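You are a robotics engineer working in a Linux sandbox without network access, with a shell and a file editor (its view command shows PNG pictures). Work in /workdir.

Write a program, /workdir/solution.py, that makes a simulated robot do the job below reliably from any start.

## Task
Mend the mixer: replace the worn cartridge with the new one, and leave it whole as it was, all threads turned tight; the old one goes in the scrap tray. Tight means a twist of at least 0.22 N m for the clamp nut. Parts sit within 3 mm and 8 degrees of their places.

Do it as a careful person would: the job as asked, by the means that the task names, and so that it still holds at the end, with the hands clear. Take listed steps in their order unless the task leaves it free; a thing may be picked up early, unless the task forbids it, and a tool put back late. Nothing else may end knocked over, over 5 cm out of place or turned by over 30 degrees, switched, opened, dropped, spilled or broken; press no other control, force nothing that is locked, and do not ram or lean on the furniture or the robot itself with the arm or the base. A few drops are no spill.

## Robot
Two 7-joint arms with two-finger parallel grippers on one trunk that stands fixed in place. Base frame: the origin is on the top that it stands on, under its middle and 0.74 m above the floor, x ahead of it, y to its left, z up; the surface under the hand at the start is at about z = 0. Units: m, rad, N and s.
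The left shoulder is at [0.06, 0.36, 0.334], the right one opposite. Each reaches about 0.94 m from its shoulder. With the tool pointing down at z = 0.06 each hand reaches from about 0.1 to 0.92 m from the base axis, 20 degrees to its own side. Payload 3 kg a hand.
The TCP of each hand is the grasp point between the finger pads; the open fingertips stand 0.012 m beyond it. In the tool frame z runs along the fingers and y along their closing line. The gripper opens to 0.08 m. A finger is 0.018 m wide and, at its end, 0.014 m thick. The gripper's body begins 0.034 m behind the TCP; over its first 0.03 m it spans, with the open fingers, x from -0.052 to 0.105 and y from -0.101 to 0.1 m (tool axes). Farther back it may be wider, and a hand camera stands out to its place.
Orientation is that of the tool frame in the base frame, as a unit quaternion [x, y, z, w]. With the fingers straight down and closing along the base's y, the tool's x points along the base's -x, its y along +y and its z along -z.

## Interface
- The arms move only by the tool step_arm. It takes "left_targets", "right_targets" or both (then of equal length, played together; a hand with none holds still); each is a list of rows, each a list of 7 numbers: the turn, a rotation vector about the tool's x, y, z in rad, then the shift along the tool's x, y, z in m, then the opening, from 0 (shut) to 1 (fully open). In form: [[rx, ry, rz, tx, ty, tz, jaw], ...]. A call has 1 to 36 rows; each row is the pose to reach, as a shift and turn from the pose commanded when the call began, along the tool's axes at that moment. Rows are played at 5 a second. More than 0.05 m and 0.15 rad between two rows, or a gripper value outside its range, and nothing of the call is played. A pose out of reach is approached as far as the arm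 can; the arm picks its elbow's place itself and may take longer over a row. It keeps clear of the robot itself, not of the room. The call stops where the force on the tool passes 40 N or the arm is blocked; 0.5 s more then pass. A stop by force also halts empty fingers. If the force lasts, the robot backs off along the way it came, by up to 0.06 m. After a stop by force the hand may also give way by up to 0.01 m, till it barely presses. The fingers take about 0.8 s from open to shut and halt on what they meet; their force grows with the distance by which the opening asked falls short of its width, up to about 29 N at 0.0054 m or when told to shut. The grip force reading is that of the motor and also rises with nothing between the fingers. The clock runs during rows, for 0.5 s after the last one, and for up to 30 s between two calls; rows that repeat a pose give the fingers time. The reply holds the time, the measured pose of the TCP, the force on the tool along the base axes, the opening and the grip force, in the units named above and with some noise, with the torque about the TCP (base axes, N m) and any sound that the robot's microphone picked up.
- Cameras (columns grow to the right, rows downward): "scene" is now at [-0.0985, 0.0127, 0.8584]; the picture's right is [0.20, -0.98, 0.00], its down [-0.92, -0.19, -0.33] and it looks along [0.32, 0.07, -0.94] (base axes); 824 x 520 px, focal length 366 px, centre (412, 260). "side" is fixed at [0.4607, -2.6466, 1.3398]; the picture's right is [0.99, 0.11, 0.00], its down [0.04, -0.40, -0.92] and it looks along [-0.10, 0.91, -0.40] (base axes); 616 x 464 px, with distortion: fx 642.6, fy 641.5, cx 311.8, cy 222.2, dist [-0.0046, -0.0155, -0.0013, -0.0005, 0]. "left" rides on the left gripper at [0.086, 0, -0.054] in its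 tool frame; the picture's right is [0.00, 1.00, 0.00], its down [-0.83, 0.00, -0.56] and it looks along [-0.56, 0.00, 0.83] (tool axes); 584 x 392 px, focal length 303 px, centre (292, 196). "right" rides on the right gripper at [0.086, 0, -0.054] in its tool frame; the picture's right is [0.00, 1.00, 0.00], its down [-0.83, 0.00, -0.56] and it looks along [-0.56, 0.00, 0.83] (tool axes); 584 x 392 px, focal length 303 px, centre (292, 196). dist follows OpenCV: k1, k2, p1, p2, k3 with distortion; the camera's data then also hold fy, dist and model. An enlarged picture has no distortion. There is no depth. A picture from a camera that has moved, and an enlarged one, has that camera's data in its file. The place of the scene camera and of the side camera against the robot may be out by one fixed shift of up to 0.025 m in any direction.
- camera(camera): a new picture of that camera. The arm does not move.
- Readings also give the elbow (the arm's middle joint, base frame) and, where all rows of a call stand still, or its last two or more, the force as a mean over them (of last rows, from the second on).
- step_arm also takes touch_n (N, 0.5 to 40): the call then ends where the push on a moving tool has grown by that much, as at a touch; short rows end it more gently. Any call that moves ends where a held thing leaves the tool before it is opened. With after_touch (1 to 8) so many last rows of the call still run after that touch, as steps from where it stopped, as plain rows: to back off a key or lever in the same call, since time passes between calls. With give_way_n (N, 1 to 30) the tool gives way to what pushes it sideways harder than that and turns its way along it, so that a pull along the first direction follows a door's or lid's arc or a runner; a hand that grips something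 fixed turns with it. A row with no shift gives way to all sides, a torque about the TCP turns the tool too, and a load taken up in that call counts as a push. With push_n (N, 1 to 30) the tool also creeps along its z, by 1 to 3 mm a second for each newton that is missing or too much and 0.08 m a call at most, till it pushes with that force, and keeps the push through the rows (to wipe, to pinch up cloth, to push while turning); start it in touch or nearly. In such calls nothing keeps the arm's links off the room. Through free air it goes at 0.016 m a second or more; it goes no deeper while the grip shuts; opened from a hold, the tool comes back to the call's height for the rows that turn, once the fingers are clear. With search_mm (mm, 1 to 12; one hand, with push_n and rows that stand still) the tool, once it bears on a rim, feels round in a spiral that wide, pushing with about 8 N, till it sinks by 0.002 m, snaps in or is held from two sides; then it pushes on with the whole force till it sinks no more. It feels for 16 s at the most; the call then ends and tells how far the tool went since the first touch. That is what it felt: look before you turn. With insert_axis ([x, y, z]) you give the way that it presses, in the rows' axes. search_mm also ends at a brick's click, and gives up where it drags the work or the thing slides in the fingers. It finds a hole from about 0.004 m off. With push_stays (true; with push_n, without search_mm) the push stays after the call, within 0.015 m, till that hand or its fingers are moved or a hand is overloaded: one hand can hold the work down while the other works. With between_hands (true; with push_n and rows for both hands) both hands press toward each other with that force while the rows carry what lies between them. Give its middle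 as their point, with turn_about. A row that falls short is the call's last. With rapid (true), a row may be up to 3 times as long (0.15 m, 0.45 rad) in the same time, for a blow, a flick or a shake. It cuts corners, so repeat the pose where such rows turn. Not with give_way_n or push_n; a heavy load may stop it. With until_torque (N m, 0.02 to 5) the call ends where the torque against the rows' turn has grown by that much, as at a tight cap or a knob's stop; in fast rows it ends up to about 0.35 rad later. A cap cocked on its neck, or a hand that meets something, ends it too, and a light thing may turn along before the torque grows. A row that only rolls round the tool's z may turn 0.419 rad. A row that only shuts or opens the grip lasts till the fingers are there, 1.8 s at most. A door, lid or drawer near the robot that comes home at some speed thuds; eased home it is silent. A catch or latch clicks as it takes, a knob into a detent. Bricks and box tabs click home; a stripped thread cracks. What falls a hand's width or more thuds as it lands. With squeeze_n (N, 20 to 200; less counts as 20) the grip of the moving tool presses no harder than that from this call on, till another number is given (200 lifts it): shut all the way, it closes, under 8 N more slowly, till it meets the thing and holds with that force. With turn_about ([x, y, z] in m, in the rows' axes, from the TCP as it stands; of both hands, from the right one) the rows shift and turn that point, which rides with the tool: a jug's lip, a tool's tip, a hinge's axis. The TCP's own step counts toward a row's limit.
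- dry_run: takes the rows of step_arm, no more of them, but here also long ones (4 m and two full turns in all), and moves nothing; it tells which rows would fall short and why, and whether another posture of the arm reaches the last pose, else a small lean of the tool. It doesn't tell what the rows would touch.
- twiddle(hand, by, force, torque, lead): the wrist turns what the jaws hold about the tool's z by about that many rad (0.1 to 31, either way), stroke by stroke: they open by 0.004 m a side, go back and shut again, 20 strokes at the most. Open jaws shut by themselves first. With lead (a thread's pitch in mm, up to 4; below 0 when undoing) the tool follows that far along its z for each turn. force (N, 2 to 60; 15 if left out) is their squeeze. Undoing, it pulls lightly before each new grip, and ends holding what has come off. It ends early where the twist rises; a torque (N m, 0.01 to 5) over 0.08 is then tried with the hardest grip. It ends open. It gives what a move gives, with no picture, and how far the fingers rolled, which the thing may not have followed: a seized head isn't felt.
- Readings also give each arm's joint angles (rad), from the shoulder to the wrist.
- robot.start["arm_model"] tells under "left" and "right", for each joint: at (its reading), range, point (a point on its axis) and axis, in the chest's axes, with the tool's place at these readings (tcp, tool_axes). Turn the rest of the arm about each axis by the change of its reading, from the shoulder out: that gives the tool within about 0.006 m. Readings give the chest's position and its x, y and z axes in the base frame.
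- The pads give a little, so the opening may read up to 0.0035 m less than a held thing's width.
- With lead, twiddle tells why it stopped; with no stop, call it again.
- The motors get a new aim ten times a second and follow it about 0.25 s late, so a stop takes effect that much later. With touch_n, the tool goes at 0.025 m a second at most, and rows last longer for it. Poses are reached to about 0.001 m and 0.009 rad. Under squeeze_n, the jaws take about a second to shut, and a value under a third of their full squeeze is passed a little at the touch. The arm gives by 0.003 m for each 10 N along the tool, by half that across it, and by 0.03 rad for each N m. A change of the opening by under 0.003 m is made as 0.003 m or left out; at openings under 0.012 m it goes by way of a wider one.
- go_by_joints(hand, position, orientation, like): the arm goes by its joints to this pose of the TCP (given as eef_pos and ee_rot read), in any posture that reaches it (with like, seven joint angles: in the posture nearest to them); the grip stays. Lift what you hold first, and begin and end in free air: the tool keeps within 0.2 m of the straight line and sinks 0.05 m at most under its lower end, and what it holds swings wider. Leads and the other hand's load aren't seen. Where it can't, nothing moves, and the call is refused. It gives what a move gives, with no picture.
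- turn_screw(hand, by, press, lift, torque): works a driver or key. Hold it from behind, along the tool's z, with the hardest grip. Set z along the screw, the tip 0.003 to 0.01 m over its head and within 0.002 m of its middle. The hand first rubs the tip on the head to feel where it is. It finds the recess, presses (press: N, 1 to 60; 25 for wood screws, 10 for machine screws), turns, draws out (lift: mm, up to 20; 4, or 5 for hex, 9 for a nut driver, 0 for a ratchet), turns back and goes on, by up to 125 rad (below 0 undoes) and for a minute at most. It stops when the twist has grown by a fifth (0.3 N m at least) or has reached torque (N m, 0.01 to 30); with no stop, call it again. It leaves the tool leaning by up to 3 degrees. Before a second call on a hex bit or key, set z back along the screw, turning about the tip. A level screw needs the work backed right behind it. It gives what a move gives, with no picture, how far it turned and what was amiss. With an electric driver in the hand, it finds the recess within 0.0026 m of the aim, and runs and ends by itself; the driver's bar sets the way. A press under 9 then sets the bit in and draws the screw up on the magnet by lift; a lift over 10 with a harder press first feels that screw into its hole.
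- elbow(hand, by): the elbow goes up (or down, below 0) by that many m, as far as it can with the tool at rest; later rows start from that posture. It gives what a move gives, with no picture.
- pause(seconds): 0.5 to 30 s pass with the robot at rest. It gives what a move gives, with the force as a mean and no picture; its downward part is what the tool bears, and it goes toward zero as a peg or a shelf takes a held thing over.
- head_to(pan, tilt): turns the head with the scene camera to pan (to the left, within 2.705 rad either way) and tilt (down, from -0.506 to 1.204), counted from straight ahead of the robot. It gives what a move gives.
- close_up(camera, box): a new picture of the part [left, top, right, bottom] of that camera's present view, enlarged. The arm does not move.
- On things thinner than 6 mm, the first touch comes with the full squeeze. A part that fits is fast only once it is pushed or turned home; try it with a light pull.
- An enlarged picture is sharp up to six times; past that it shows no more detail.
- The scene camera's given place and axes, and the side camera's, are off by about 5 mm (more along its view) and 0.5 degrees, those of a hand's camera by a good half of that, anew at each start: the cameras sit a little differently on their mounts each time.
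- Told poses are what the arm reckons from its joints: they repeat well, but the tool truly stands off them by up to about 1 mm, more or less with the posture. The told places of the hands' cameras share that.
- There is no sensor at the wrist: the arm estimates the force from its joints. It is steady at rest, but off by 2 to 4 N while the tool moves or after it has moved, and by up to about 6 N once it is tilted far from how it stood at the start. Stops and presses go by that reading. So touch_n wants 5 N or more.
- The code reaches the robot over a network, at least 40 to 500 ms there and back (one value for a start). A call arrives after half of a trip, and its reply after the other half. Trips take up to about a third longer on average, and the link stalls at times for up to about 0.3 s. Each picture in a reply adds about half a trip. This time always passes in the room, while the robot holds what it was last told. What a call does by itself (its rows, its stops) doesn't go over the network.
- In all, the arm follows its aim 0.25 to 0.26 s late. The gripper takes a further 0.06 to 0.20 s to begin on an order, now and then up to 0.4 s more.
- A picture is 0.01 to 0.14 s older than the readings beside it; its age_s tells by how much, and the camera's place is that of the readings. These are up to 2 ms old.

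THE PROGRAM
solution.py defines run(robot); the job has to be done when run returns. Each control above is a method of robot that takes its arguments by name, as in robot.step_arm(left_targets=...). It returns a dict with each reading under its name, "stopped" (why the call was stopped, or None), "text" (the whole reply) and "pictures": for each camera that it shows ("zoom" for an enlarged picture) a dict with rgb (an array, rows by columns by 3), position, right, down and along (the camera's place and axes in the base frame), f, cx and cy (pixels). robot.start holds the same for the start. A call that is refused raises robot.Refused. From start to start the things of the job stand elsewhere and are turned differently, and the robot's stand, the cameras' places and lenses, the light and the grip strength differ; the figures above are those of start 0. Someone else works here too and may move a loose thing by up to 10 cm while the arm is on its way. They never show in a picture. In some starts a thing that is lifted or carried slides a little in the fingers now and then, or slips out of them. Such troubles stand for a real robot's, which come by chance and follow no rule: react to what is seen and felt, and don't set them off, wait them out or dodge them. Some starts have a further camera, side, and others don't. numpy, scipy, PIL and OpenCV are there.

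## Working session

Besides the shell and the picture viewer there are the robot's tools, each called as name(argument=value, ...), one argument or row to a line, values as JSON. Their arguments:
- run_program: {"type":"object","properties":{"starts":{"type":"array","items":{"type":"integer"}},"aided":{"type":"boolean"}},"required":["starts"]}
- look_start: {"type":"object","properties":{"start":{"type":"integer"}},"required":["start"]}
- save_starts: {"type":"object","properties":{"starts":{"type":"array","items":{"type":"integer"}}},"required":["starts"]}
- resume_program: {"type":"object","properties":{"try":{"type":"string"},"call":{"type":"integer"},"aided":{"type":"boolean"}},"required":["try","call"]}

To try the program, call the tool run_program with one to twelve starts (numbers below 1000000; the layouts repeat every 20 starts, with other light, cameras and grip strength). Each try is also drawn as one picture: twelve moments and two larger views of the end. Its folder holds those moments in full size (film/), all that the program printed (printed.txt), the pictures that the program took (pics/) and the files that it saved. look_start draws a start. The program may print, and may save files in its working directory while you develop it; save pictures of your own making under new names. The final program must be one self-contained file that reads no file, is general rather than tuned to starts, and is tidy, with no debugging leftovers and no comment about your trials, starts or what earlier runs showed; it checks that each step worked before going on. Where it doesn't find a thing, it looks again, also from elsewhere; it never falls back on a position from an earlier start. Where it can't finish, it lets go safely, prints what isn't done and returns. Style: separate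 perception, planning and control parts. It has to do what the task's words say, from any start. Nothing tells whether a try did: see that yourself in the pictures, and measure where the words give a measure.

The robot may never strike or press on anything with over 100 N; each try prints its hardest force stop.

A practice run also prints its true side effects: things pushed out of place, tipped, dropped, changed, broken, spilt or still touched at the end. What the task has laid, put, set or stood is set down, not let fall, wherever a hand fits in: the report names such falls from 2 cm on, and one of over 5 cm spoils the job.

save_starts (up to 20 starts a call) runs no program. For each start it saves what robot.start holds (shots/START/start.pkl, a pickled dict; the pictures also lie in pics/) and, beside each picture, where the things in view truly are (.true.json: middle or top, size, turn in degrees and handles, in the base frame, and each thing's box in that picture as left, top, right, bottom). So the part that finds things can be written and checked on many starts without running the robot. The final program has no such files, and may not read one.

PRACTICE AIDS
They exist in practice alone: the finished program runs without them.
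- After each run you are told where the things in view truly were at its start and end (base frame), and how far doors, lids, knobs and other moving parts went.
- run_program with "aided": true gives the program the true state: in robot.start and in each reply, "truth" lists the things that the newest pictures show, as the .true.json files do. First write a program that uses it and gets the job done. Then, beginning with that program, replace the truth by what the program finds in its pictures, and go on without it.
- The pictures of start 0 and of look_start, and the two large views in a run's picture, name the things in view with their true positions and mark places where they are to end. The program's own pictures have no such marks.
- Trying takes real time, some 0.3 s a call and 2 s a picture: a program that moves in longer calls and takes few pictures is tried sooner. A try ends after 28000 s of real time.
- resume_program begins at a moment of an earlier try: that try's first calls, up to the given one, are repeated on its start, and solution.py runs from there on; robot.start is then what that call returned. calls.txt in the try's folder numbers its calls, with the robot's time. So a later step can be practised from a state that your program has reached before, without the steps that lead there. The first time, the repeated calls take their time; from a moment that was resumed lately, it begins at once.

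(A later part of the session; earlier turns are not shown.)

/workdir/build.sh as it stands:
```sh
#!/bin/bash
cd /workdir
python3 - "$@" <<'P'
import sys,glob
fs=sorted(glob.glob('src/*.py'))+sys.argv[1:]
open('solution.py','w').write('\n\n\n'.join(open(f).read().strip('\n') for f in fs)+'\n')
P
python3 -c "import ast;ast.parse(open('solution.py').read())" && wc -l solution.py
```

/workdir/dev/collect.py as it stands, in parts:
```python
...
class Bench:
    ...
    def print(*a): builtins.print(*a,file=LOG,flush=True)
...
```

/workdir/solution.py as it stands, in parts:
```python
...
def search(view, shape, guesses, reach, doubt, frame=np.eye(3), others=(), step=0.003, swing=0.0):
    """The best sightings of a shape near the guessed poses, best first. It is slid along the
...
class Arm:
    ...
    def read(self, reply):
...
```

View /workdir/runs/038_start61/film.png

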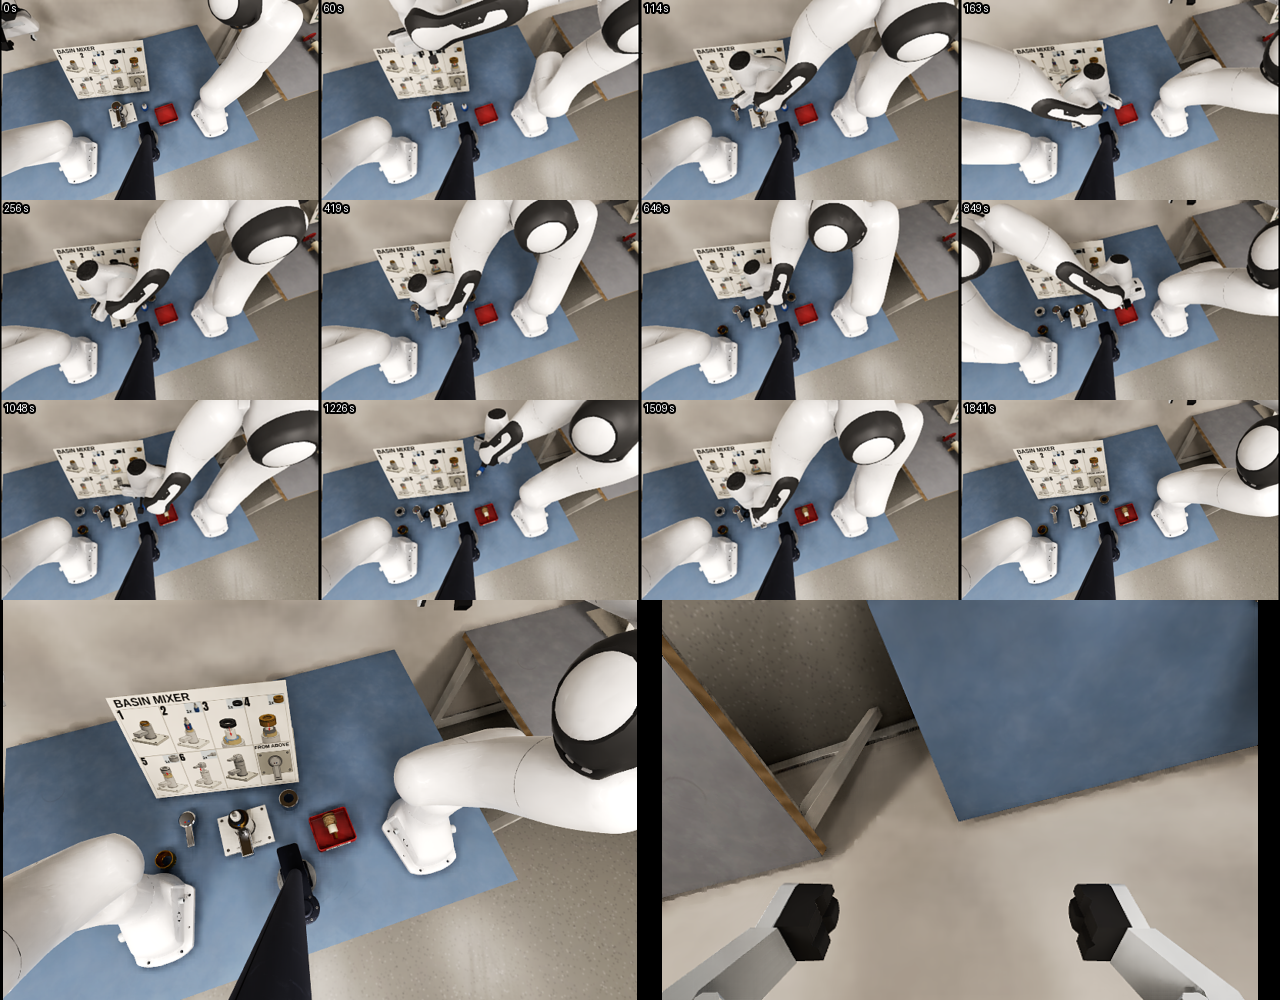

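```bash
cd /workdir; cat src/25_things.py src/38_find.py
```

```text
@dataclass(frozen=True)
class Part:
    """A part of the mixer. Heights count from its foot; its x points along its handle or tab."""
    title: str
    shape: Shape
    seat: float          # height of its foot in the whole mixer
    entry: float         # height of its foot where it meets what it is fitted over
    grip: float          # where the TCP holds it along its axis
    waists: tuple        # and where from other directions
    width: float         # how wide it is there
    topple: float = 0.7  # the tilt from which it surely drops back on its foot
    keyed: bool = False  # its x must point along the spout

    @property
    def radius(self):
        return self.shape.profile[:, 0].max()

    @property
    def height(self):
        return self.shape.high[2]

    def lowest(self, pose):
        return pose.outer(self.shape.points)[:, 2].min()


def cartridge(side, shoulder, stem):
    return Shape([(0, 0), (0.016, 0), (0.0175, 0.0016), (0.0175, 0.0319), (0.012, 0.0319),
                  (0.012, 0.0523), (0.0108, 0.054), (0, 0.054)], [STEM, TAB],
                 tints=((0.031, side), (0.032, shoulder), (0.0545, "grey"), (1.0, stem)), spacing=0.0015)


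STEM = Block((-0.0045, -0.0045, 0.054), (0.0045, 0.0045, 0.0705))
TAB = Block((0.0165, -0.0026, 0.0265), (0.0207, 0.0026, 0.0315))
HANDLE = Block((0.018, -0.0093, 0.0205), (0.0825, 0.0093, 0.0262), lean=-0.133)
PARTS = {
    "lever": Part("lever", Shape(
        [(0, 0), (0.0234, 0), (0.0234, 0.0232), (0.0198, 0.027), (0, 0.027)], [HANDLE],
        [(0.008, side * 0.005, 0.0271, 0.0024) for side in (1, -1)]),
        0.123, 0.140, 0.016, (0.012, 0.006), 0.048, keyed=True),
    "sleeve": Part("cover sleeve", Shape(
        [(0.0254, 0), (0.027, 0), (0.027, 0.03), (0.025, 0.032), (0.014, 0.032), (0.014, 0.029),
         (0.0254, 0.029)]), 0.088, 0.116, 0.018, (0.016, 0.008), 0.054),
    "nut": Part("clamp nut", Shape(
        [(0.0213, 0), (0.0238, 0), (0.0238, 0.0218), (0.013, 0.022), (0.013, 0.019),
         (0.0213, 0.019)], tints=((1.0, "brass"),)), 0.092, 0.111, 0.0145, (0.011, 0.005), 0.048),
    "ring": Part("pressure ring", Shape(
        [(0.0129, 0), (0.0185, 0), (0.0185, 0.01), (0.0129, 0.01)], tints=((1.0, "black"),),
        spacing=0.0015), 0.100, 0.123, 0.0145, (0.005, 0.008), 0.037),
    "old": Part("worn cartridge", cartridge("furred", "brass", "brass"),
                0.068, 0.100, 0.049, (0.046, 0.05), 0.024, topple=0.3),
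    "new": Part("new cartridge", cartridge("blue", "blue", "grey"),
                0.068, 0.100, 0.049, (0.046, 0.05), 0.024, topple=0.3, keyed=True),
}

STEM_ALONE, TAB_ALONE = (Shape(blocks=[block], spacing=0.0008) for block in (STEM, TAB))
STACK = ("ring", "nut", "sleeve", "lever")   # what sits over the cartridge, lowest first

PLATE_TOP, TRAY_FLOOR, TRAY_RIM = 0.010, 0.004, 0.028
SCREWS = [(x, y, 0.0112, 0.0045) for x in (-0.038, 0.05) for y in (-0.058, 0.058)]
PLATE_FACE = Block((-0.0502, -0.0702, 0.0085), (0.0625, 0.0702, 0.0085))
SPOUT = Block((0.02, -0.0154, 0.0546), (0.0972, 0.0154, 0.0652), lean=-0.149)
PLATE = Shape(blocks=[PLATE_FACE], marks=SCREWS, tints=((1.0, "pale"),), spacing=0.003)
BODY = Shape([(0, 0.01), (0.0267, 0.01), (0.0267, 0.088), (0.0208, 0.088), (0.0208, 0.1),
              (0.0178, 0.1), (0.0178, 0.068), (0, 0.068)], [SPOUT],
             tints=((0.0885, "chrome"), (1.0, "brass")))
WHOLE_MIXER = Shape(
    [(0, 0.01), (0.0267, 0.01), (0.027, 0.118), (0.0235, 0.12), (0.0235, 0.1468), (0.0198, 0.15),
     (0, 0.15)],
    [PLATE_FACE, SPOUT, Block((0.018, -0.0098, 0.144), (0.0825, 0.0098, 0.1492), lean=-0.133)],
    SCREWS, tints=((0.009, "pale"), (1.0, "chrome")), spacing=0.004)
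TRAY = Shape(blocks=[Block((-0.055, -0.05, 0), (0.055, 0.05, TRAY_FLOOR))]
             + [Block((x, -0.05, 0), (x + 0.003, 0.05, TRAY_RIM)) for x in (-0.055, 0.052)]
             + [Block((-0.055, y, 0), (0.055, y + 0.003, TRAY_RIM)) for y in (-0.05, 0.047)],
             tints=((1.0, "red"),), spacing=0.006)
LEAFLET = Shape(blocks=[Block((-0.08, -0.21, 0.133), (0.22, 0.21, 0.134), lean=-1.083)],
                tints=((1.0, "pale"),), spacing=0.012)

# What stands in the hands' way, where that is more than what the pictures show of it
PLATE_BULK = Shape(blocks=[Block((-0.051, -0.071, 0), (0.063, 0.071, PLATE_TOP))], spacing=0.05)
LEAFLET_BULK = Shape(blocks=[Block((-0.058, -0.22, 0.089), (0.247, 0.22, 0.15), lean=-1.083),
                             Block((0.14, -0.22, 0), (0.2, 0.22, 0.24)),
                             Block((0, -0.22, 0), (0.2, 0.22, 0.01))], spacing=0.05)
STRANGER = Shape([(0, 0), (0.035, 0), (0.035, 0.072), (0, 0.072)], spacing=0.02)
MAST = Shape([(0, 0), (0.05, 0), (0.05, 0.9), (0, 0.9)], spacing=0.02)
ARM_COLUMN = Shape([(0, 0), (0.095, 0), (0.095, 0.22), (0.13, 0.22), (0.13, 0.45), (0, 0.45)],
                   [Block((-0.16, -0.095, 0), (0, 0.095, 0.06))], spacing=0.02)
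SHOULDERS = {"left": np.array([0.06, 0.36, 0.0]), "right": np.array([0.06, -0.36, 0.0])}
TRUNK = [(MAST, Pose.level([0, 0, 0]))] + [(ARM_COLUMN, Pose.level(at)) for at in SHOULDERS.values()]


# The hand, in the tool frame
HAND_CAMERA = np.array([0.086, 0.0, -0.054])
HAND = Shape(blocks=[Block((-0.022, -0.104, -0.06), (0.022, 0.104, -0.034)),
                     Block((-0.032, -0.104, -0.12), (0.032, 0.104, -0.06)),
                     Block((0.02, -0.015, -0.075), (0.106, 0.015, -0.034)),
                     Block((-0.055, -0.03, -0.11), (-0.03, 0.03, -0.045))], spacing=0.013)
WRIST = Shape(blocks=[Block((-0.05, -0.06, -0.27), (0.05, 0.06, -0.12))], spacing=0.03)

# The forearm, from the wrist's hinge: x toward the elbow, y along the hinge
HINGE_BACK, HINGE_OFFSET = 0.207, 0.088
FOREARM = Shape(blocks=[Block((-0.065, -0.14, -0.065), (0.12, 0.14, 0.065)),
                        Block((0.12, -0.11, -0.075), (0.3, 0.11, 0.075))], spacing=0.018)


@lru_cache(maxsize=64)
def fingers(opening):
    """The two fingers in the tool frame."""
    gap, blocks = opening / 2, []
    for inner, outer, half, top, tip in ((0.0, 0.015, 0.0095, -0.012, 0.012),
                                         (0.005, 0.028, 0.011, -0.034, -0.012)):
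        blocks += [Block((-half, gap + inner, top), (half, gap + outer, tip)),
                   Block((-half, -gap - outer, top), (half, -gap - inner, tip))]
    return Shape(blocks=blocks, spacing=0.006)


@dataclass
class World:
    """What is known about the bench."""
    mixer: Pose = None                             # on its axis at bench level, x along the spout
    tray: Pose = None
    leaflet: Pose = None                           # middle of its foot edge, x pointing into it
    fitted: list = field(default_factory=list)     # parts on their seats, lowest first
    loose: dict = field(default_factory=dict)      # the poses of the other parts, where known
    strangers: list = field(default_factory=list)  # places found taken by something not yet named
    bench: np.ndarray = None                       # map of where parts can lie
    bare: np.ndarray = None                        # map of the distance from what is not bare bench

    @property
    def summit(self):
        """The height of the mixer as it stands."""
        return max([BODY.high[2]] + [PARTS[name].seat + PARTS[name].height for name in self.fitted])

    def seat(self, name):
        return self.mixer.shifted(PARTS[name].seat * UP)

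    def things(self, fixtures, but):
        poses = {**{name: self.seat(name) for name in self.fitted}, **self.loose}
        things = {**{name: (PARTS[name].shape, pose) for name, pose in poses.items()}, **fixtures}
        return [thing for name, thing in things.items() if name not in but and thing[1] is not None]

    def sights(self, *but):
        """The (shape, pose) pairs that show in pictures."""
        fixtures = {"plate": (PLATE, self.mixer), "body": (BODY, self.mixer),
                    "tray": (TRAY, self.tray), "leaflet": (LEAFLET, self.leaflet)}
        return self.things(fixtures, but)

    def obstacles(self, *but):
        """The (shape, pose) pairs that a hand has to keep clear of."""
        fixtures = {"plate": (PLATE_BULK, self.mixer), "body": (BODY, self.mixer),
                    "tray": (TRAY, self.tray), "leaflet": (LEAFLET_BULK, self.leaflet)}
        return (self.things(fixtures, but) + TRUNK
                + [(STRANGER, Pose.level(place)) for place in self.strangers])

    def floor(self, point):
        """The height of what lies under this point."""
        for shape, pose, height in ((PLATE_BULK, self.mixer, PLATE_TOP), (TRAY, self.tray, TRAY_FLOOR)):
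            if pose is not None:
                local = pose.inner(point)[:2]
                if (local > shape.low[:2]).all() and (local < shape.high[:2]).all():
                    return height
        return 0.0
# How far a thing's shift and turn may be from a guess: standing level, and lying anyhow
LEVEL = np.array([0.004, 0.004, 0.0004, 0.005, 0.005, 0.15])
ANYHOW = np.array([0.004, 0.004, 0.004, 0.2, 0.2, 0.2])
CLUES = {"lever": "grey", "sleeve": "grey", "nut": "brass", "ring": "black", "old": "brass",
         "new": "blue"}


def headings(count, span=2 * np.pi):
    return np.arange(count) * span / count


def best_of(sightings, least):
    """The pose of the first sighting, if it has this merit."""
    return sightings[0].pose if sightings and sightings[0].merit >= least else None


def find_mixer(view):
    """The whole mixer anywhere on the bench. Its height is left free, for a camera that is off."""
    guesses = [Pose.level([x, y, 0], heading) for x in (0.15, 0.3, 0.45)
               for y in (-0.3, -0.15, 0.0, 0.15, 0.3) for heading in headings(24)]
    return best_of(search(view, WHOLE_MIXER, guesses, 0.08, LEVEL * [2, 2, 25, 1, 1, 1],
                          step=0.008, swing=0.13), 0.38)


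def find_tray(view, others):
    guesses = [Pose.level(spot, heading) for heading in headings(12, np.pi)
               for spot in blobs(view, view.colours["red"], 0.015, 0.05, 2)]
    return best_of(search(view, TRAY, guesses, 0.04, LEVEL, others=others, step=0.005,
                          swing=0.13), 0.25)


def find_leaflet(view, others):
    """The leaflet that leans at the back of the bench and faces the robot."""
    guesses = [Pose.level([x, y, 0], heading) for x in (0.35, 0.55) for y in (-0.2, 0.0, 0.2)
               for heading in np.linspace(-0.6, 0.6, 11)]
    return best_of(search(view, LEAFLET, guesses, 0.11, LEVEL * [2, 2, 10, 4, 4, 1], others=others,
                          step=0.014, swing=0.06), 0.4)


def attitudes(name):
    """The ways in which a part can come to rest, as (axes, count of headings that differ)."""
    upright, lying, inverted = (turn([0, angle, 0]) for angle in (0, np.pi / 2, np.pi))
    if name == "lever":
        return [(upright, 24), (turn([np.pi, 0, 0]) @ turn([0, 0.06, 0]), 24),
                (turn([0, 0.17, 0]) @ turn([np.pi / 2, 0, 0]), 24),
                (turn([0, 0.17, 0]) @ turn([-np.pi / 2, 0, 0]), 24)]
    if name in ("old", "new"):
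        return [(upright, 3), (lying, 24)]
    if name == "ring":
        return [(upright, 1), (lying, 11)]
    return [(upright, 1), (inverted, 1), (lying, 24)]


def resting_poses(name, spot, floor):
    """The poses of a part that rests on this floor with its middle over the spot."""
    part = PARTS[name]
    for axes, count in attitudes(name):
        for heading in headings(count):
            pose = Pose(np.zeros(3), turn(heading * UP) @ axes)
            middle = pose.outer(part.shape.middle)
            yield pose.shifted([spot[0] - middle[0], spot[1] - middle[1], floor - part.lowest(pose)])


def find_at(view, world, name, spot, others, reach=0.02):
    """Sightings of a part that rests near a spot in whatever way."""
    floors = {world.floor(spot + 0.02 * unit(angle)) for angle in headings(6)}
    guesses = [pose for floor in floors for pose in resting_poses(name, spot, floor)]
    return search(view, PARTS[name].shape, guesses, reach, LEVEL * [1, 1, 2, 6, 6, 1],
                  others=others, swing=0.13)


def find_on_mixer(view, world, name, others):
    """Sightings of a part that is on its seat, or caught, perched or hanging above it."""
    part, plugs_in = PARTS[name], name not in STACK
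    heights = np.arange(part.seat, max(part.entry, world.summit) + 0.003, 0.004)
    angles = headings(24 if name == "lever" else 3 if plugs_in else 1)
    guesses = [world.mixer.shifted(height * UP).turned(angle * UP)
               for height in heights for angle in angles]
    if name != "lever":
        guesses += [guess.turned(tilt * unit(angle))
                    for guess in guesses[::len(angles)][-4 if plugs_in else 1:]
                    for tilt in (0.15, 0.35, 0.55, 0.75) for angle in headings(12)]
    return search(view, part.shape, guesses, 0.0075, ANYHOW * 0.5, others=others, step=0.0025,
                  swing=0.13)


def find_leaning(view, world, name, spot, others):
    """Sightings of a part near a spot that is propped up on something."""
    part, guesses = PARTS[name], []
    for resting in list(resting_poses(name, spot, 0.0))[::2 if name == "lever" else 1]:
        for tilt in (0.3, 0.6) if name == "ring" else (0.35,):
            for angle in headings(8 if resting.tilt < 0.1 or resting.tilt > 3.1 else 4):
                pose = resting.turned(tilt * unit(resting.heading + angle),
                                      resting.outer(part.shape.middle))
                guesses.append(pose.shifted((world.floor(spot) / 2 - part.lowest(pose)) * UP))
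    return search(view, part.shape, guesses, 0.016, ANYHOW, others=others, step=0.004, swing=0.13)


def find_anywhere(view, world, name, others):
    """The best sighting of a part on the mixer, and at each place on the bench that has its colour
    and is not accounted for."""
    backdrops = (TRAY,) if CLUES[name] == "grey" else (TRAY, PLATE)
    known = [thing for thing in others + TRUNK if thing[0] not in backdrops]
    clue = view.colours[CLUES[name]] * ~cover(view, known)
    spots = blobs(view, clue, 0.015, PARTS[name].radius, 6, world.bench)
    found = [find_at(view, world, name, spot, others, 0.04 if name == "lever" else 0.025)
             for spot in spots] + [find_on_mixer(view, world, name, others)]
    return sorted((sightings[0] for sightings in found), key=lambda sighting: -sighting.merit)


def turn_to_tab(views, poses, others):
    """The turn of the new cartridge's poses in these views that brings x to its tab, and by how
    many edge points that quarter leads. The square stem tells the heading but for quarter turns."""
    def evidence(detail, angle):
        turned = [pose.turned(angle * pose.axes[:, 2]) for pose in poses]
        found = [edge_support(view, detail, pose, [*others, (PARTS["new"].shape, pose)])
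                 for view, pose in zip(views, turned)]
        return sum((support - 0.25) * count for support, count in found)

    angles = max(headings(30, np.pi / 2), key=partial(evidence, STEM_ALONE)) + headings(4)
    scores = np.array([max(evidence(TAB_ALONE, angle + slack) for slack in (-0.05, 0.0, 0.05))
                       for angle in angles])
    return angles[scores.argmax()], np.diff(np.sort(scores))[-1]
```

```bash
cd /workdir; ./build.sh; cat > dev/lint.py <<'E'
import ast,collections,builtins,re
src=open('/workdir/solution.py').read(); t=ast.parse(src)
uses=collections.Counter()
for n in ast.walk(t):
    if isinstance(n,ast.Name) and isinstance(n.ctx,ast.Load): uses[n.id]+=1
    if isinstance(n,ast.Attribute) and isinstance(n.ctx,ast.Load): uses[n.attr]+=1
defs=[]
for n in t.body:
    if isinstance(n,(ast.Import,ast.ImportFrom)): defs+=[(a.asname or a.name) for a in n.names]
    if isinstance(n,(ast.FunctionDef,ast.ClassDef)): defs.append(n.name)
    if isinstance(n,ast.ClassDef):
        for m in n.body:
            if isinstance(m,ast.FunctionDef): defs.append(m.name)
            if isinstance(m,ast.AnnAssign): defs.append(m.target.id)
    if isinstance(n,ast.Assign):
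        for x in n.targets: defs+=[y.id for y in ast.walk(x) if isinstance(y,ast.Name)]
print('unused:',[d for d in defs if not uses[d] and not d.startswith('__')])
for f in ast.walk(t):
    if isinstance(f,ast.FunctionDef):
        loads={n.id for n in ast.walk(f) if isinstance(n,ast.Name) and isinstance(n.ctx,ast.Load)}
        st={n.id for n in ast.walk(f) if isinstance(n,ast.Name) and isinstance(n.ctx,ast.Store)}|{a.arg for a in f.args.args}
        u=[x for x in st-loads if x not in('_','self','cls')]
        if u: print(f.name,'unused local',u)
stored={n.attr for n in ast.walk(t) if isinstance(n,ast.Attribute) and isinstance(n.ctx,ast.Store)}
print('attrs never read:',[a for a in stored if not uses[a]])
allst={n.id for n in ast.walk(t) if isinstance(n,ast.Name) and isinstance(n.ctx,ast.Store)}|{a.arg for n in ast.walk(t) if isinstance(n,ast.arguments) for a in n.args+n.kwonlyargs+[x for x in (n.vararg,n.kwarg) if x]}|set(defs)|set(dir(builtins))|{n.name for n in ast.walk(t) if isinstance(n,(ast.FunctionDef,ast.ExceptHandler))}
print('undefined:',{n.id for n in ast.walk(t) if isinstance(n,ast.Name)}-allst)
print('long lines:',[(i+1,len(l)) for i,l in enumerate(src.split('\n')) if len(l)>106])
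print([l for l in src.split('\n') if re.search(r'open\(|truth|start \d|trial|debug|TODO|print\(',l)])
E
python3 dev/lint.py
```

```text
2346 solution.py
unused: ['on_level', 'run']
attrs never read: []
undefined: set()
long lines: []
['                print(f"trying again: {trouble}")', '            print(f"Stopped: {trouble}. Not done:", "; ".join(what for what, _ in steps[index:]))', '    print("The mixer is whole again, and the worn cartridge is in the scrap tray.")']
```

```bash
cd /workdir; cat src/30_view.py src/39_eyes.py
```

```text
# =============================================================================
# Perception: pictures, and fitting a shape's edges to them
# =============================================================================

def sample(image, pixels):
    """The image's values at these pixels; zero outside it."""
    flat = np.asarray(pixels, np.float32).reshape(-1, 2)
    padded = np.pad(flat, ((0, -len(flat) % 512 or 512), (0, 0))).reshape(-1, 512, 2)
    values = cv2.remap(image, padded, None, cv2.INTER_LINEAR, borderMode=cv2.BORDER_CONSTANT)
    return values.reshape(-1, *image.shape[2:])[:len(flat)].reshape(*pixels.shape[:-1],
                                                                    *image.shape[2:])


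def ramp(values, none, full):
    return np.clip((values - none) / (full - none), 0, 1)


class View:
    """A picture and its pinhole camera. mount: how the camera truly sits against its told pose."""

    def __init__(self, picture, mount=None):
        self.rgb = np.ascontiguousarray(picture["rgb"], np.uint8)
        axes = Rotation.from_matrix(np.transpose([picture[k] for k in ("right", "down", "along")]))
        self.told = Pose(np.array(picture["position"], float), axes.as_matrix())
        self.camera = self.told if mount is None else self.told @ mount
        self.focal = picture["f"]
        self.centre = np.array([picture["cx"], picture["cy"]]) - 0.5
        self.size = np.array(self.rgb.shape[1::-1])
        self.smeared = {}

    def project(self, points):
        local = self.camera.inner(points)
        return self.centre + self.focal * local[..., :2] / np.maximum(local[..., 2:], 1e-3)

    def on_level(self, pixels, height):
        """The points at this height that the pixels show."""
        slopes = (np.asarray(pixels, float) - self.centre) / self.focal
        rays = np.concatenate([slopes, np.ones_like(slopes[..., :1])], -1) @ self.camera.axes.T
        drop = np.minimum(rays[..., 2:], -1e-3)
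        return self.camera.origin + rays * (height - self.camera.origin[2]) / drop

    def frames(self, pixels, margin=2):
        return ((pixels >= margin) & (pixels < self.size - 1 - margin)).all(-1)

    def scale(self, point):
        """Pixels to the metre at this point."""
        return self.focal / max(self.camera.inner(point)[2], 0.01)

    @cached_property
    def edges(self):
        """For each pixel the strength of its edge, as a vector at twice the normal's angle."""
        lab = cv2.cvtColor(self.rgb.astype(np.float32) / 255, cv2.COLOR_RGB2Lab)
        lab = cv2.GaussianBlur(lab, (0, 0), 0.9)
        across, down = (cv2.Scharr(lab, cv2.CV_32F, *d) / 32 for d in ((1, 0), (0, 1)))
        tensor = np.dstack([(across ** 2 - down ** 2).sum(2), 2 * (across * down).sum(2)])
        return tensor / (np.linalg.norm(tensor, axis=2, keepdims=True) ** 0.5 + 1e-6)

    @cached_property
    def faint(self):
        """The edge strength that counts half, going by the picture's grain."""
        return 0.5 + 2.5 * float(np.percentile(np.linalg.norm(self.edges, axis=2), 30))

    def soft_edges(self, blur):
        """The edges' directions, smeared over so many pixels, with lengths up to one."""
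        blur = round(max(blur, 0.5), 1)
        if blur not in self.smeared:
            strength = np.linalg.norm(self.edges, axis=2, keepdims=True)
            soft = cv2.GaussianBlur(self.edges * strength / (strength ** 2 + 4 * self.faint ** 2),
                                    (0, 0), blur) * max(1.0, 0.7 * blur)
            self.smeared[blur] = soft / np.maximum(np.linalg.norm(soft, axis=2, keepdims=True), 1)
        return self.smeared[blur]

    @cached_property
    def colours(self):
        """For each colour, how much each pixel has it. The blue bench top is the standard."""
        logs = np.log(cv2.GaussianBlur(self.rgb.astype(np.float32), (0, 0), 0.8) + 12)
        tones = logs @ np.float32([[1, -0.5, 1 / 3], [0, 1, 1 / 3], [-1, -0.5, 1 / 3]])
        bluish = (tones[..., 0] < -0.06) & (tones[..., 0] > -0.55) & (tones[..., 2] > 3.7)
        bench = np.median(tones[bluish], 0) if bluish.mean() > 0.02 else np.float32([-0.3, 0, 4.6])
        warmth, green, light = np.moveaxis(tones - bench, 2, 0)
        grey = ramp(warmth, 0.1, 0.22) * ramp(warmth, 1.15, 0.85)
        return {"bench": ramp(warmth, -0.45, -0.3) * ramp(warmth, 0.22, 0.1) * ramp(light, -1.4, -1),
                "blue": ramp(warmth, -0.25, -0.45),
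                "brass": ramp(warmth, 0.6, 0.95) * ramp(green, -0.2, -0.05),
                "furred": ramp(warmth, 0.15, 0.4) * ramp(green, -0.2, -0.05) * ramp(light, 0.6, 0.2),
                "red": ramp(warmth, 0.6, 0.95) * ramp(green, -0.1, -0.25),
                "black": ramp(light, -0.5, -0.9) * ramp(warmth, -0.15, 0.05) * ramp(warmth, 1, 0.75),
                "pale": grey * ramp(light, -0.3, 0.1), "grey": grey, "chrome": grey}

    def skin(self, shape, pose, others=()):
        """The shape's surface points that show in the picture, by colour. Chrome counts only
        where it mirrors what is overhead."""
        points, normals, colours = shape.skin
        placed, normals = pose.outer(points), normals @ pose.axes.T
        rays = placed - self.camera.origin
        rays /= np.linalg.norm(rays, axis=1, keepdims=True)
        facing = -(rays * normals).sum(1)
        mirrored = rays[:, 2] + 2 * facing * normals[:, 2]
        shown = np.flatnonzero((facing > 0.25) & ((colours != "chrome") | (mirrored > 0.2))
                               & self.frames(self.project(placed)))
        shown = shown[~self.hidden(placed[shown], [(shape, pose), *others])]
        return {colour: placed[shown[colours[shown] == colour]] for colour in set(colours[shown])}

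    def outline(self, shape, pose, others=()):
        """The shape's edge points that show in the picture, in its own frame, with their pixels
        and normals there. others: (shape, pose) pairs that may be in the way. Points that crowd
        together in the picture count as one."""
        points, tangents = shape.outline(pose.inner(self.camera.origin))
        placed, scale = pose.outer(points), self.scale(pose.origin)
        pixels = self.project(placed)
        runs = self.project(pose.outer(points + 1e-4 * tangents)) - pixels
        lengths = np.linalg.norm(runs, axis=1)
        shown = np.flatnonzero(self.frames(pixels) & (lengths > 2e-5 * scale)
                               & ~self.hidden(placed, others))
        cells = np.floor(pixels[shown] / (0.75 * shape.spacing * scale)) @ [1, 1e4]
        shown = shown[np.sort(np.unique(cells, return_index=True)[1])]
        return points[shown], pixels[shown], runs[shown] @ [[0, 1], [-1, 0]] / lengths[shown, None]

    def hidden(self, points, others):
        hidden = np.zeros(len(points), bool)
        for shape, pose in others:
            hidden |= shape.hides(pose.inner(points), pose.inner(self.camera.origin))
        return hidden

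    def match(self, pixels, normals, span):
        """How far along each normal the likeliest edge lies, and how sure that is (0 to 1)."""
        offsets = np.arange(-np.ceil(span) - 1, np.ceil(span) + 1.1, 0.5)
        probes = pixels[:, None] + offsets[:, None] * normals[:, None]
        along = 0.7 * (normals @ [[0, -1], [1, 0]])[:, None]
        edges = sum(sample(self.edges, probes + k * along) for k in (-2, 0, 2)) / 3
        strength = np.einsum("nsk,nk->ns", edges, doubled(normals))
        square = np.maximum(strength, 0) / (np.linalg.norm(edges, axis=2) + 1e-6)
        before, peak, after = strength[:, :-2], strength[:, 1:-1], strength[:, 2:]
        sure = np.maximum(peak, 0) ** 2
        sure = sure / (sure + self.faint ** 2) * square[:, 1:-1] ** 4
        sure *= (peak >= before) & (peak > after)
        best = (sure * np.exp(-(offsets[1:-1] / span) ** 2)).argmax(1)
        rows = np.arange(len(pixels))
        before, peak, after = before[rows, best], peak[rows, best], after[rows, best]
        between = 0.25 * (after - before) / np.maximum(2 * peak - before - after, 1e-6)
        return offsets[1:-1][best] + np.clip(between, -0.5, 0.5), sure[rows, best]


def doubled(normals):
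    return np.stack([normals[:, 0] ** 2 - normals[:, 1] ** 2,
                     2 * normals[:, 0] * normals[:, 1]], 1)


def fit_edges(sightings, doubt, spans=(5, 3, 2, 1.5), others=(), start=None):
    """The numbers that lay shapes on their edges in the pictures.

    sightings: (view, shape, pose_of) triples, pose_of giving the shape's pose for the numbers.
    doubt: how far each number is expected to be from zero. spans: pixels searched in each round.
    """
    doubt = np.asarray(doubt, float)
    numbers = np.zeros(len(doubt)) if start is None else np.array(start, float)
    for span in spans:
        slopes, misses, weights = [], [], []
        for view, shape, pose_of in sightings:
            points, pixels, normals = view.outline(shape, pose_of(numbers), others)
            if len(points):
                miss, sure = view.match(pixels, normals, span)
                moved = [view.project(pose_of(numbers + 1e-3 * step).outer(points)) - pixels
                         for step in np.diag(doubt)]
                slopes.append(1e3 * np.einsum("knd,nd->nk", moved, normals))
                misses.append(miss)
                weights.append(sure)
        if not slopes:
            break
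        slopes, misses, weights = np.vstack(slopes), np.hstack(misses), np.hstack(weights)
        step = np.zeros(len(doubt))
        for _ in range(5):
            trust = 0.2 * weights / (1 + ((misses - slopes @ step) / (0.4 * span)) ** 2) ** 2
            step = np.linalg.solve((slopes.T * trust) @ slopes + np.eye(len(doubt)),
                                   slopes.T @ (trust * misses) - numbers / doubt)
        numbers = numbers + step * doubt
    return numbers


def edge_support(view, shape, pose, others=()):
    """The share of the shape's edges in view that the picture bears out, and their count."""
    _, pixels, normals = view.outline(shape, pose, others)
    if not len(pixels):
        return 0.0, 0
    slack = max(1.0, 0.0003 * view.scale(pose.origin))
    miss, sure = view.match(pixels, normals, 1.5 * slack)
    return float(np.mean(sure * np.exp(-0.5 * (miss / slack) ** 2))), len(pixels)
# =============================================================================
# Perception: the cameras, and what they tell about the bench
# =============================================================================

SURE, LIKELY, MAYBE = 0.37, 0.3, 0.23   # merits of a sighting
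NOWHERE = Pose.level([0, 0, 0])


class Camera:
    """One camera. carrier: gives the present pose of what it is mounted on."""

    def __init__(self, robot, name, carrier=lambda: NOWHERE):
        self.robot, self.name, self.carrier = robot, name, carrier
        self.lens = View(robot.start["pictures"][name])
        self.place = carrier().inverse() @ self.lens.told
        self.mount = None

    def view(self, point=None, size=0.0):
        """A new picture, enlarged to show about this much round a point."""
        whole = self.lens.size
        half, middle = whole / 2, whole / 2
        if point is not None:
            across, down, depth = (self.carrier() @ self.place).inner(point)
            scale = self.lens.focal / max(depth, 0.02)
            half = half * np.clip(scale * size / whole[1], 1 / 6, 1)
            middle = np.clip(self.lens.centre + scale * np.array([across, down]), half, whole - half)
        box = [int(round(edge)) for edge in (*(middle - half), *(middle + half))]
        return View(self.robot.close_up(camera=self.name, box=box)["pictures"]["zoom"], self.mount)


def fit_mount(views, world, mixer_doubt):
    """How a hand camera sits on its mount and where the mixer stands, from views of the mixer
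    that go by the camera's told pose; and how well the worst of the views bears that out."""
    def mount_of(numbers):
        return Pose(numbers[:3], turn(numbers[3:6]))

    def mixer_of(numbers):
        return world.mixer.turned(numbers[8] * UP).shifted([*numbers[6:8], 0.0])

    def seeming(index, height, numbers):
        told, wobble = views[index].told, numbers[9:].reshape(-1, 3)[index]
        return (told @ mount_of(numbers).inverse() @ told.inverse()
                @ mixer_of(numbers).shifted(height * UP + wobble))

    def misses(numbers):
        pixels = [view.project(seeming(index, 0.0, numbers).outer(corners))
                  - view.project(plates[index].outer(corners)) for index, view in enumerate(views)]
        return np.r_[numbers / doubt, np.ravel(pixels) / 4]

    doubt = np.r_[[0.003, 0.003, 0.005], [0.006] * 3, mixer_doubt, [0.0004] * 3 * len(views)]
    screens, corners = world.sights("plate", "leaflet"), np.array(SCREWS)[:, :3]
    plates = [search(view, PLATE, [world.mixer], 0.02, LEVEL * [1, 1, 10, 1, 1, 0.2],
                     others=screens)[0].pose for view in views]
    numbers = least_squares(misses, 0 * doubt, x_scale=doubt).x
    sightings = [(view, PLATE, partial(seeming, index, 0.0)) for index, view in enumerate(views)]
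    numbers = fit_edges(sightings, doubt, (6, 4, 3), screens, numbers)
    top = PARTS[world.fitted[-1]] if world.fitted else None
    shape, height = (top.shape, top.seat) if top else (BODY, 0.0)
    sightings += [(view, shape, partial(seeming, index, height)) for index, view in enumerate(views)]
    numbers = fit_edges(sightings, doubt, (5, 3, 2, 1.5),
                        [thing for thing in screens if thing[0] is not shape], numbers)
    support = min(edge_support(view, PLATE, seeming(index, 0.0, numbers), screens)[0]
                  for index, view in enumerate(views))
    return mount_of(numbers), mixer_of(numbers), support


def bench_maps(view, world):
    """Where on the bench a part can lie, and how far each place is from anything but bare bench."""
    blue = ndimage.binary_opening(top_map(view, view.colours["bench"]) > 0.5, iterations=2)
    patches, _ = ndimage.label(blue)
    sizes = np.bincount(patches.ravel())
    large = np.isin(patches, 1 + np.flatnonzero(sizes[1:] > 0.1 * sizes[1:].max()))
    hull = cv2.convexHull(cv2.findNonZero(large.astype(np.uint8)))
    bench = cv2.fillConvexPoly(np.zeros(blue.shape, np.uint8), hull, 1).astype(bool)
    behind_known = top_map(view, cover(view, world.sights("leaflet"), 4)) > 0.1
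    off_trunk = distance_from(TRUNK, lattice(MAP_X, MAP_Y, [0.01])).reshape(bench.shape) > 0
    return (ndimage.binary_erosion(bench, iterations=5) & off_trunk,
            MAP_CELL * ndimage.distance_transform_edt(bench & (blue | behind_known)))


def is_bare(view, place, radius, screens):
    """Whether the bench is bare round a place, as far as it shows past these things."""
    points = place + lattice(*[np.arange(-radius, radius, 0.003)] * 2, [0.0])
    pixels = view.project(points[np.linalg.norm(points - place, axis=1) < radius])
    pixels = pixels[view.frames(pixels) & (sample(np.float32(cover(view, screens, 8)), pixels) < 0.1)]
    return len(pixels) < 20 or np.mean(sample(view.colours["bench"], pixels) < 0.3) < 0.1


def examine(views, world, name, spot, earlier=()):
    """The merit of the best sighting of a part near a spot, however it lies, and its pose in each
    view. The last view is searched, and all are used to measure it. earlier: poses to try too."""
    shape, view, screens = PARTS[name].shape, views[-1], world.sights(name)
    if np.linalg.norm((spot - world.mixer.origin)[:2]) < 0.03:
        searches = [partial(find_on_mixer, view, world, name, screens)]
    else:
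        searches = [partial(find_at, view, world, name, spot, screens),
                    partial(find_leaning, view, world, name, spot, screens)]
    best = None
    for find in searches:
        for rough in [*earlier, *(sighting.pose for sighting in find()[:3])]:
            for doubt, bonus in ((LEVEL, 1.1), (ANYHOW, 1.0)) if len(views) > 1 else ((LEVEL, 1.1),):
                poses = reconcile(views, shape, rough, doubt, screens)
                merit = bonus * np.mean([rate(each, shape, pose, screens).merit
                                         for each, pose in zip(views, poses)])
                if best is None or merit > best[0]:
                    best = merit, poses
        if best[0] > 1.25 * SURE:
            break
    return best


def find_again(view, name, pose, screens):
    """A part's pose if it still lies about as it did, else None. Where it shows right at the
    expected place, a weaker sighting will do."""
    found = search(view, PARTS[name].shape, [pose], 0.012, LEVEL * [1, 1, 2, 2, 2, 1],
                   others=screens, swing=0.13)
    unmoved = np.linalg.norm(found[0].pose.origin - pose.origin) < 0.003
    return best_of(found, MAYBE if unmoved else SURE)


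def find_in_hand(view, name, tool, held, screens):
    """A held part's pose in the tool frame, or None. Most likely it has at most slid down between
    the pads; any other shift or swing has to show clearly."""
    shape, frame, expected = PARTS[name].shape, tool.axes[:, [2, 0, 1]], tool @ held
    fall = tool.axes[:, 1] * tool.axes[2, 1] - UP
    best = slide(view, shape, expected, fall, 0.014, [0.002, 0.0002, 0.0003, 0.006, 0.002, 0.002],
                 frame, screens)
    for swings in ((0.0,), np.linspace(-0.6, 0.6, 13)):
        guesses = [expected.turned(swing * tool.axes[:, 1], tool.origin) for swing in swings]
        free = search(view, shape, guesses, 0.014, [0.004, 0.002, 0.0004, 0.08, 0.006, 0.04], frame,
                      screens, 0.002)[0]
        best = free if free.merit > best.merit + 0.1 else best
        if best.merit >= SURE:
            break
    pose = best_of([best], LIKELY)
    return None if pose is None else tool.inverse() @ pose


def measure_on_mixer(view, name, seat, screens):
    """A sighting of a part on the mixer's axis, at whatever height it has got to."""
    return slide(view, PARTS[name].shape, seat.shifted(0.012 * UP), UP, 0.016,
                 [0.0003, 0.0003, 0.002, 0.015, 0.015, 0.07], others=screens)
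```

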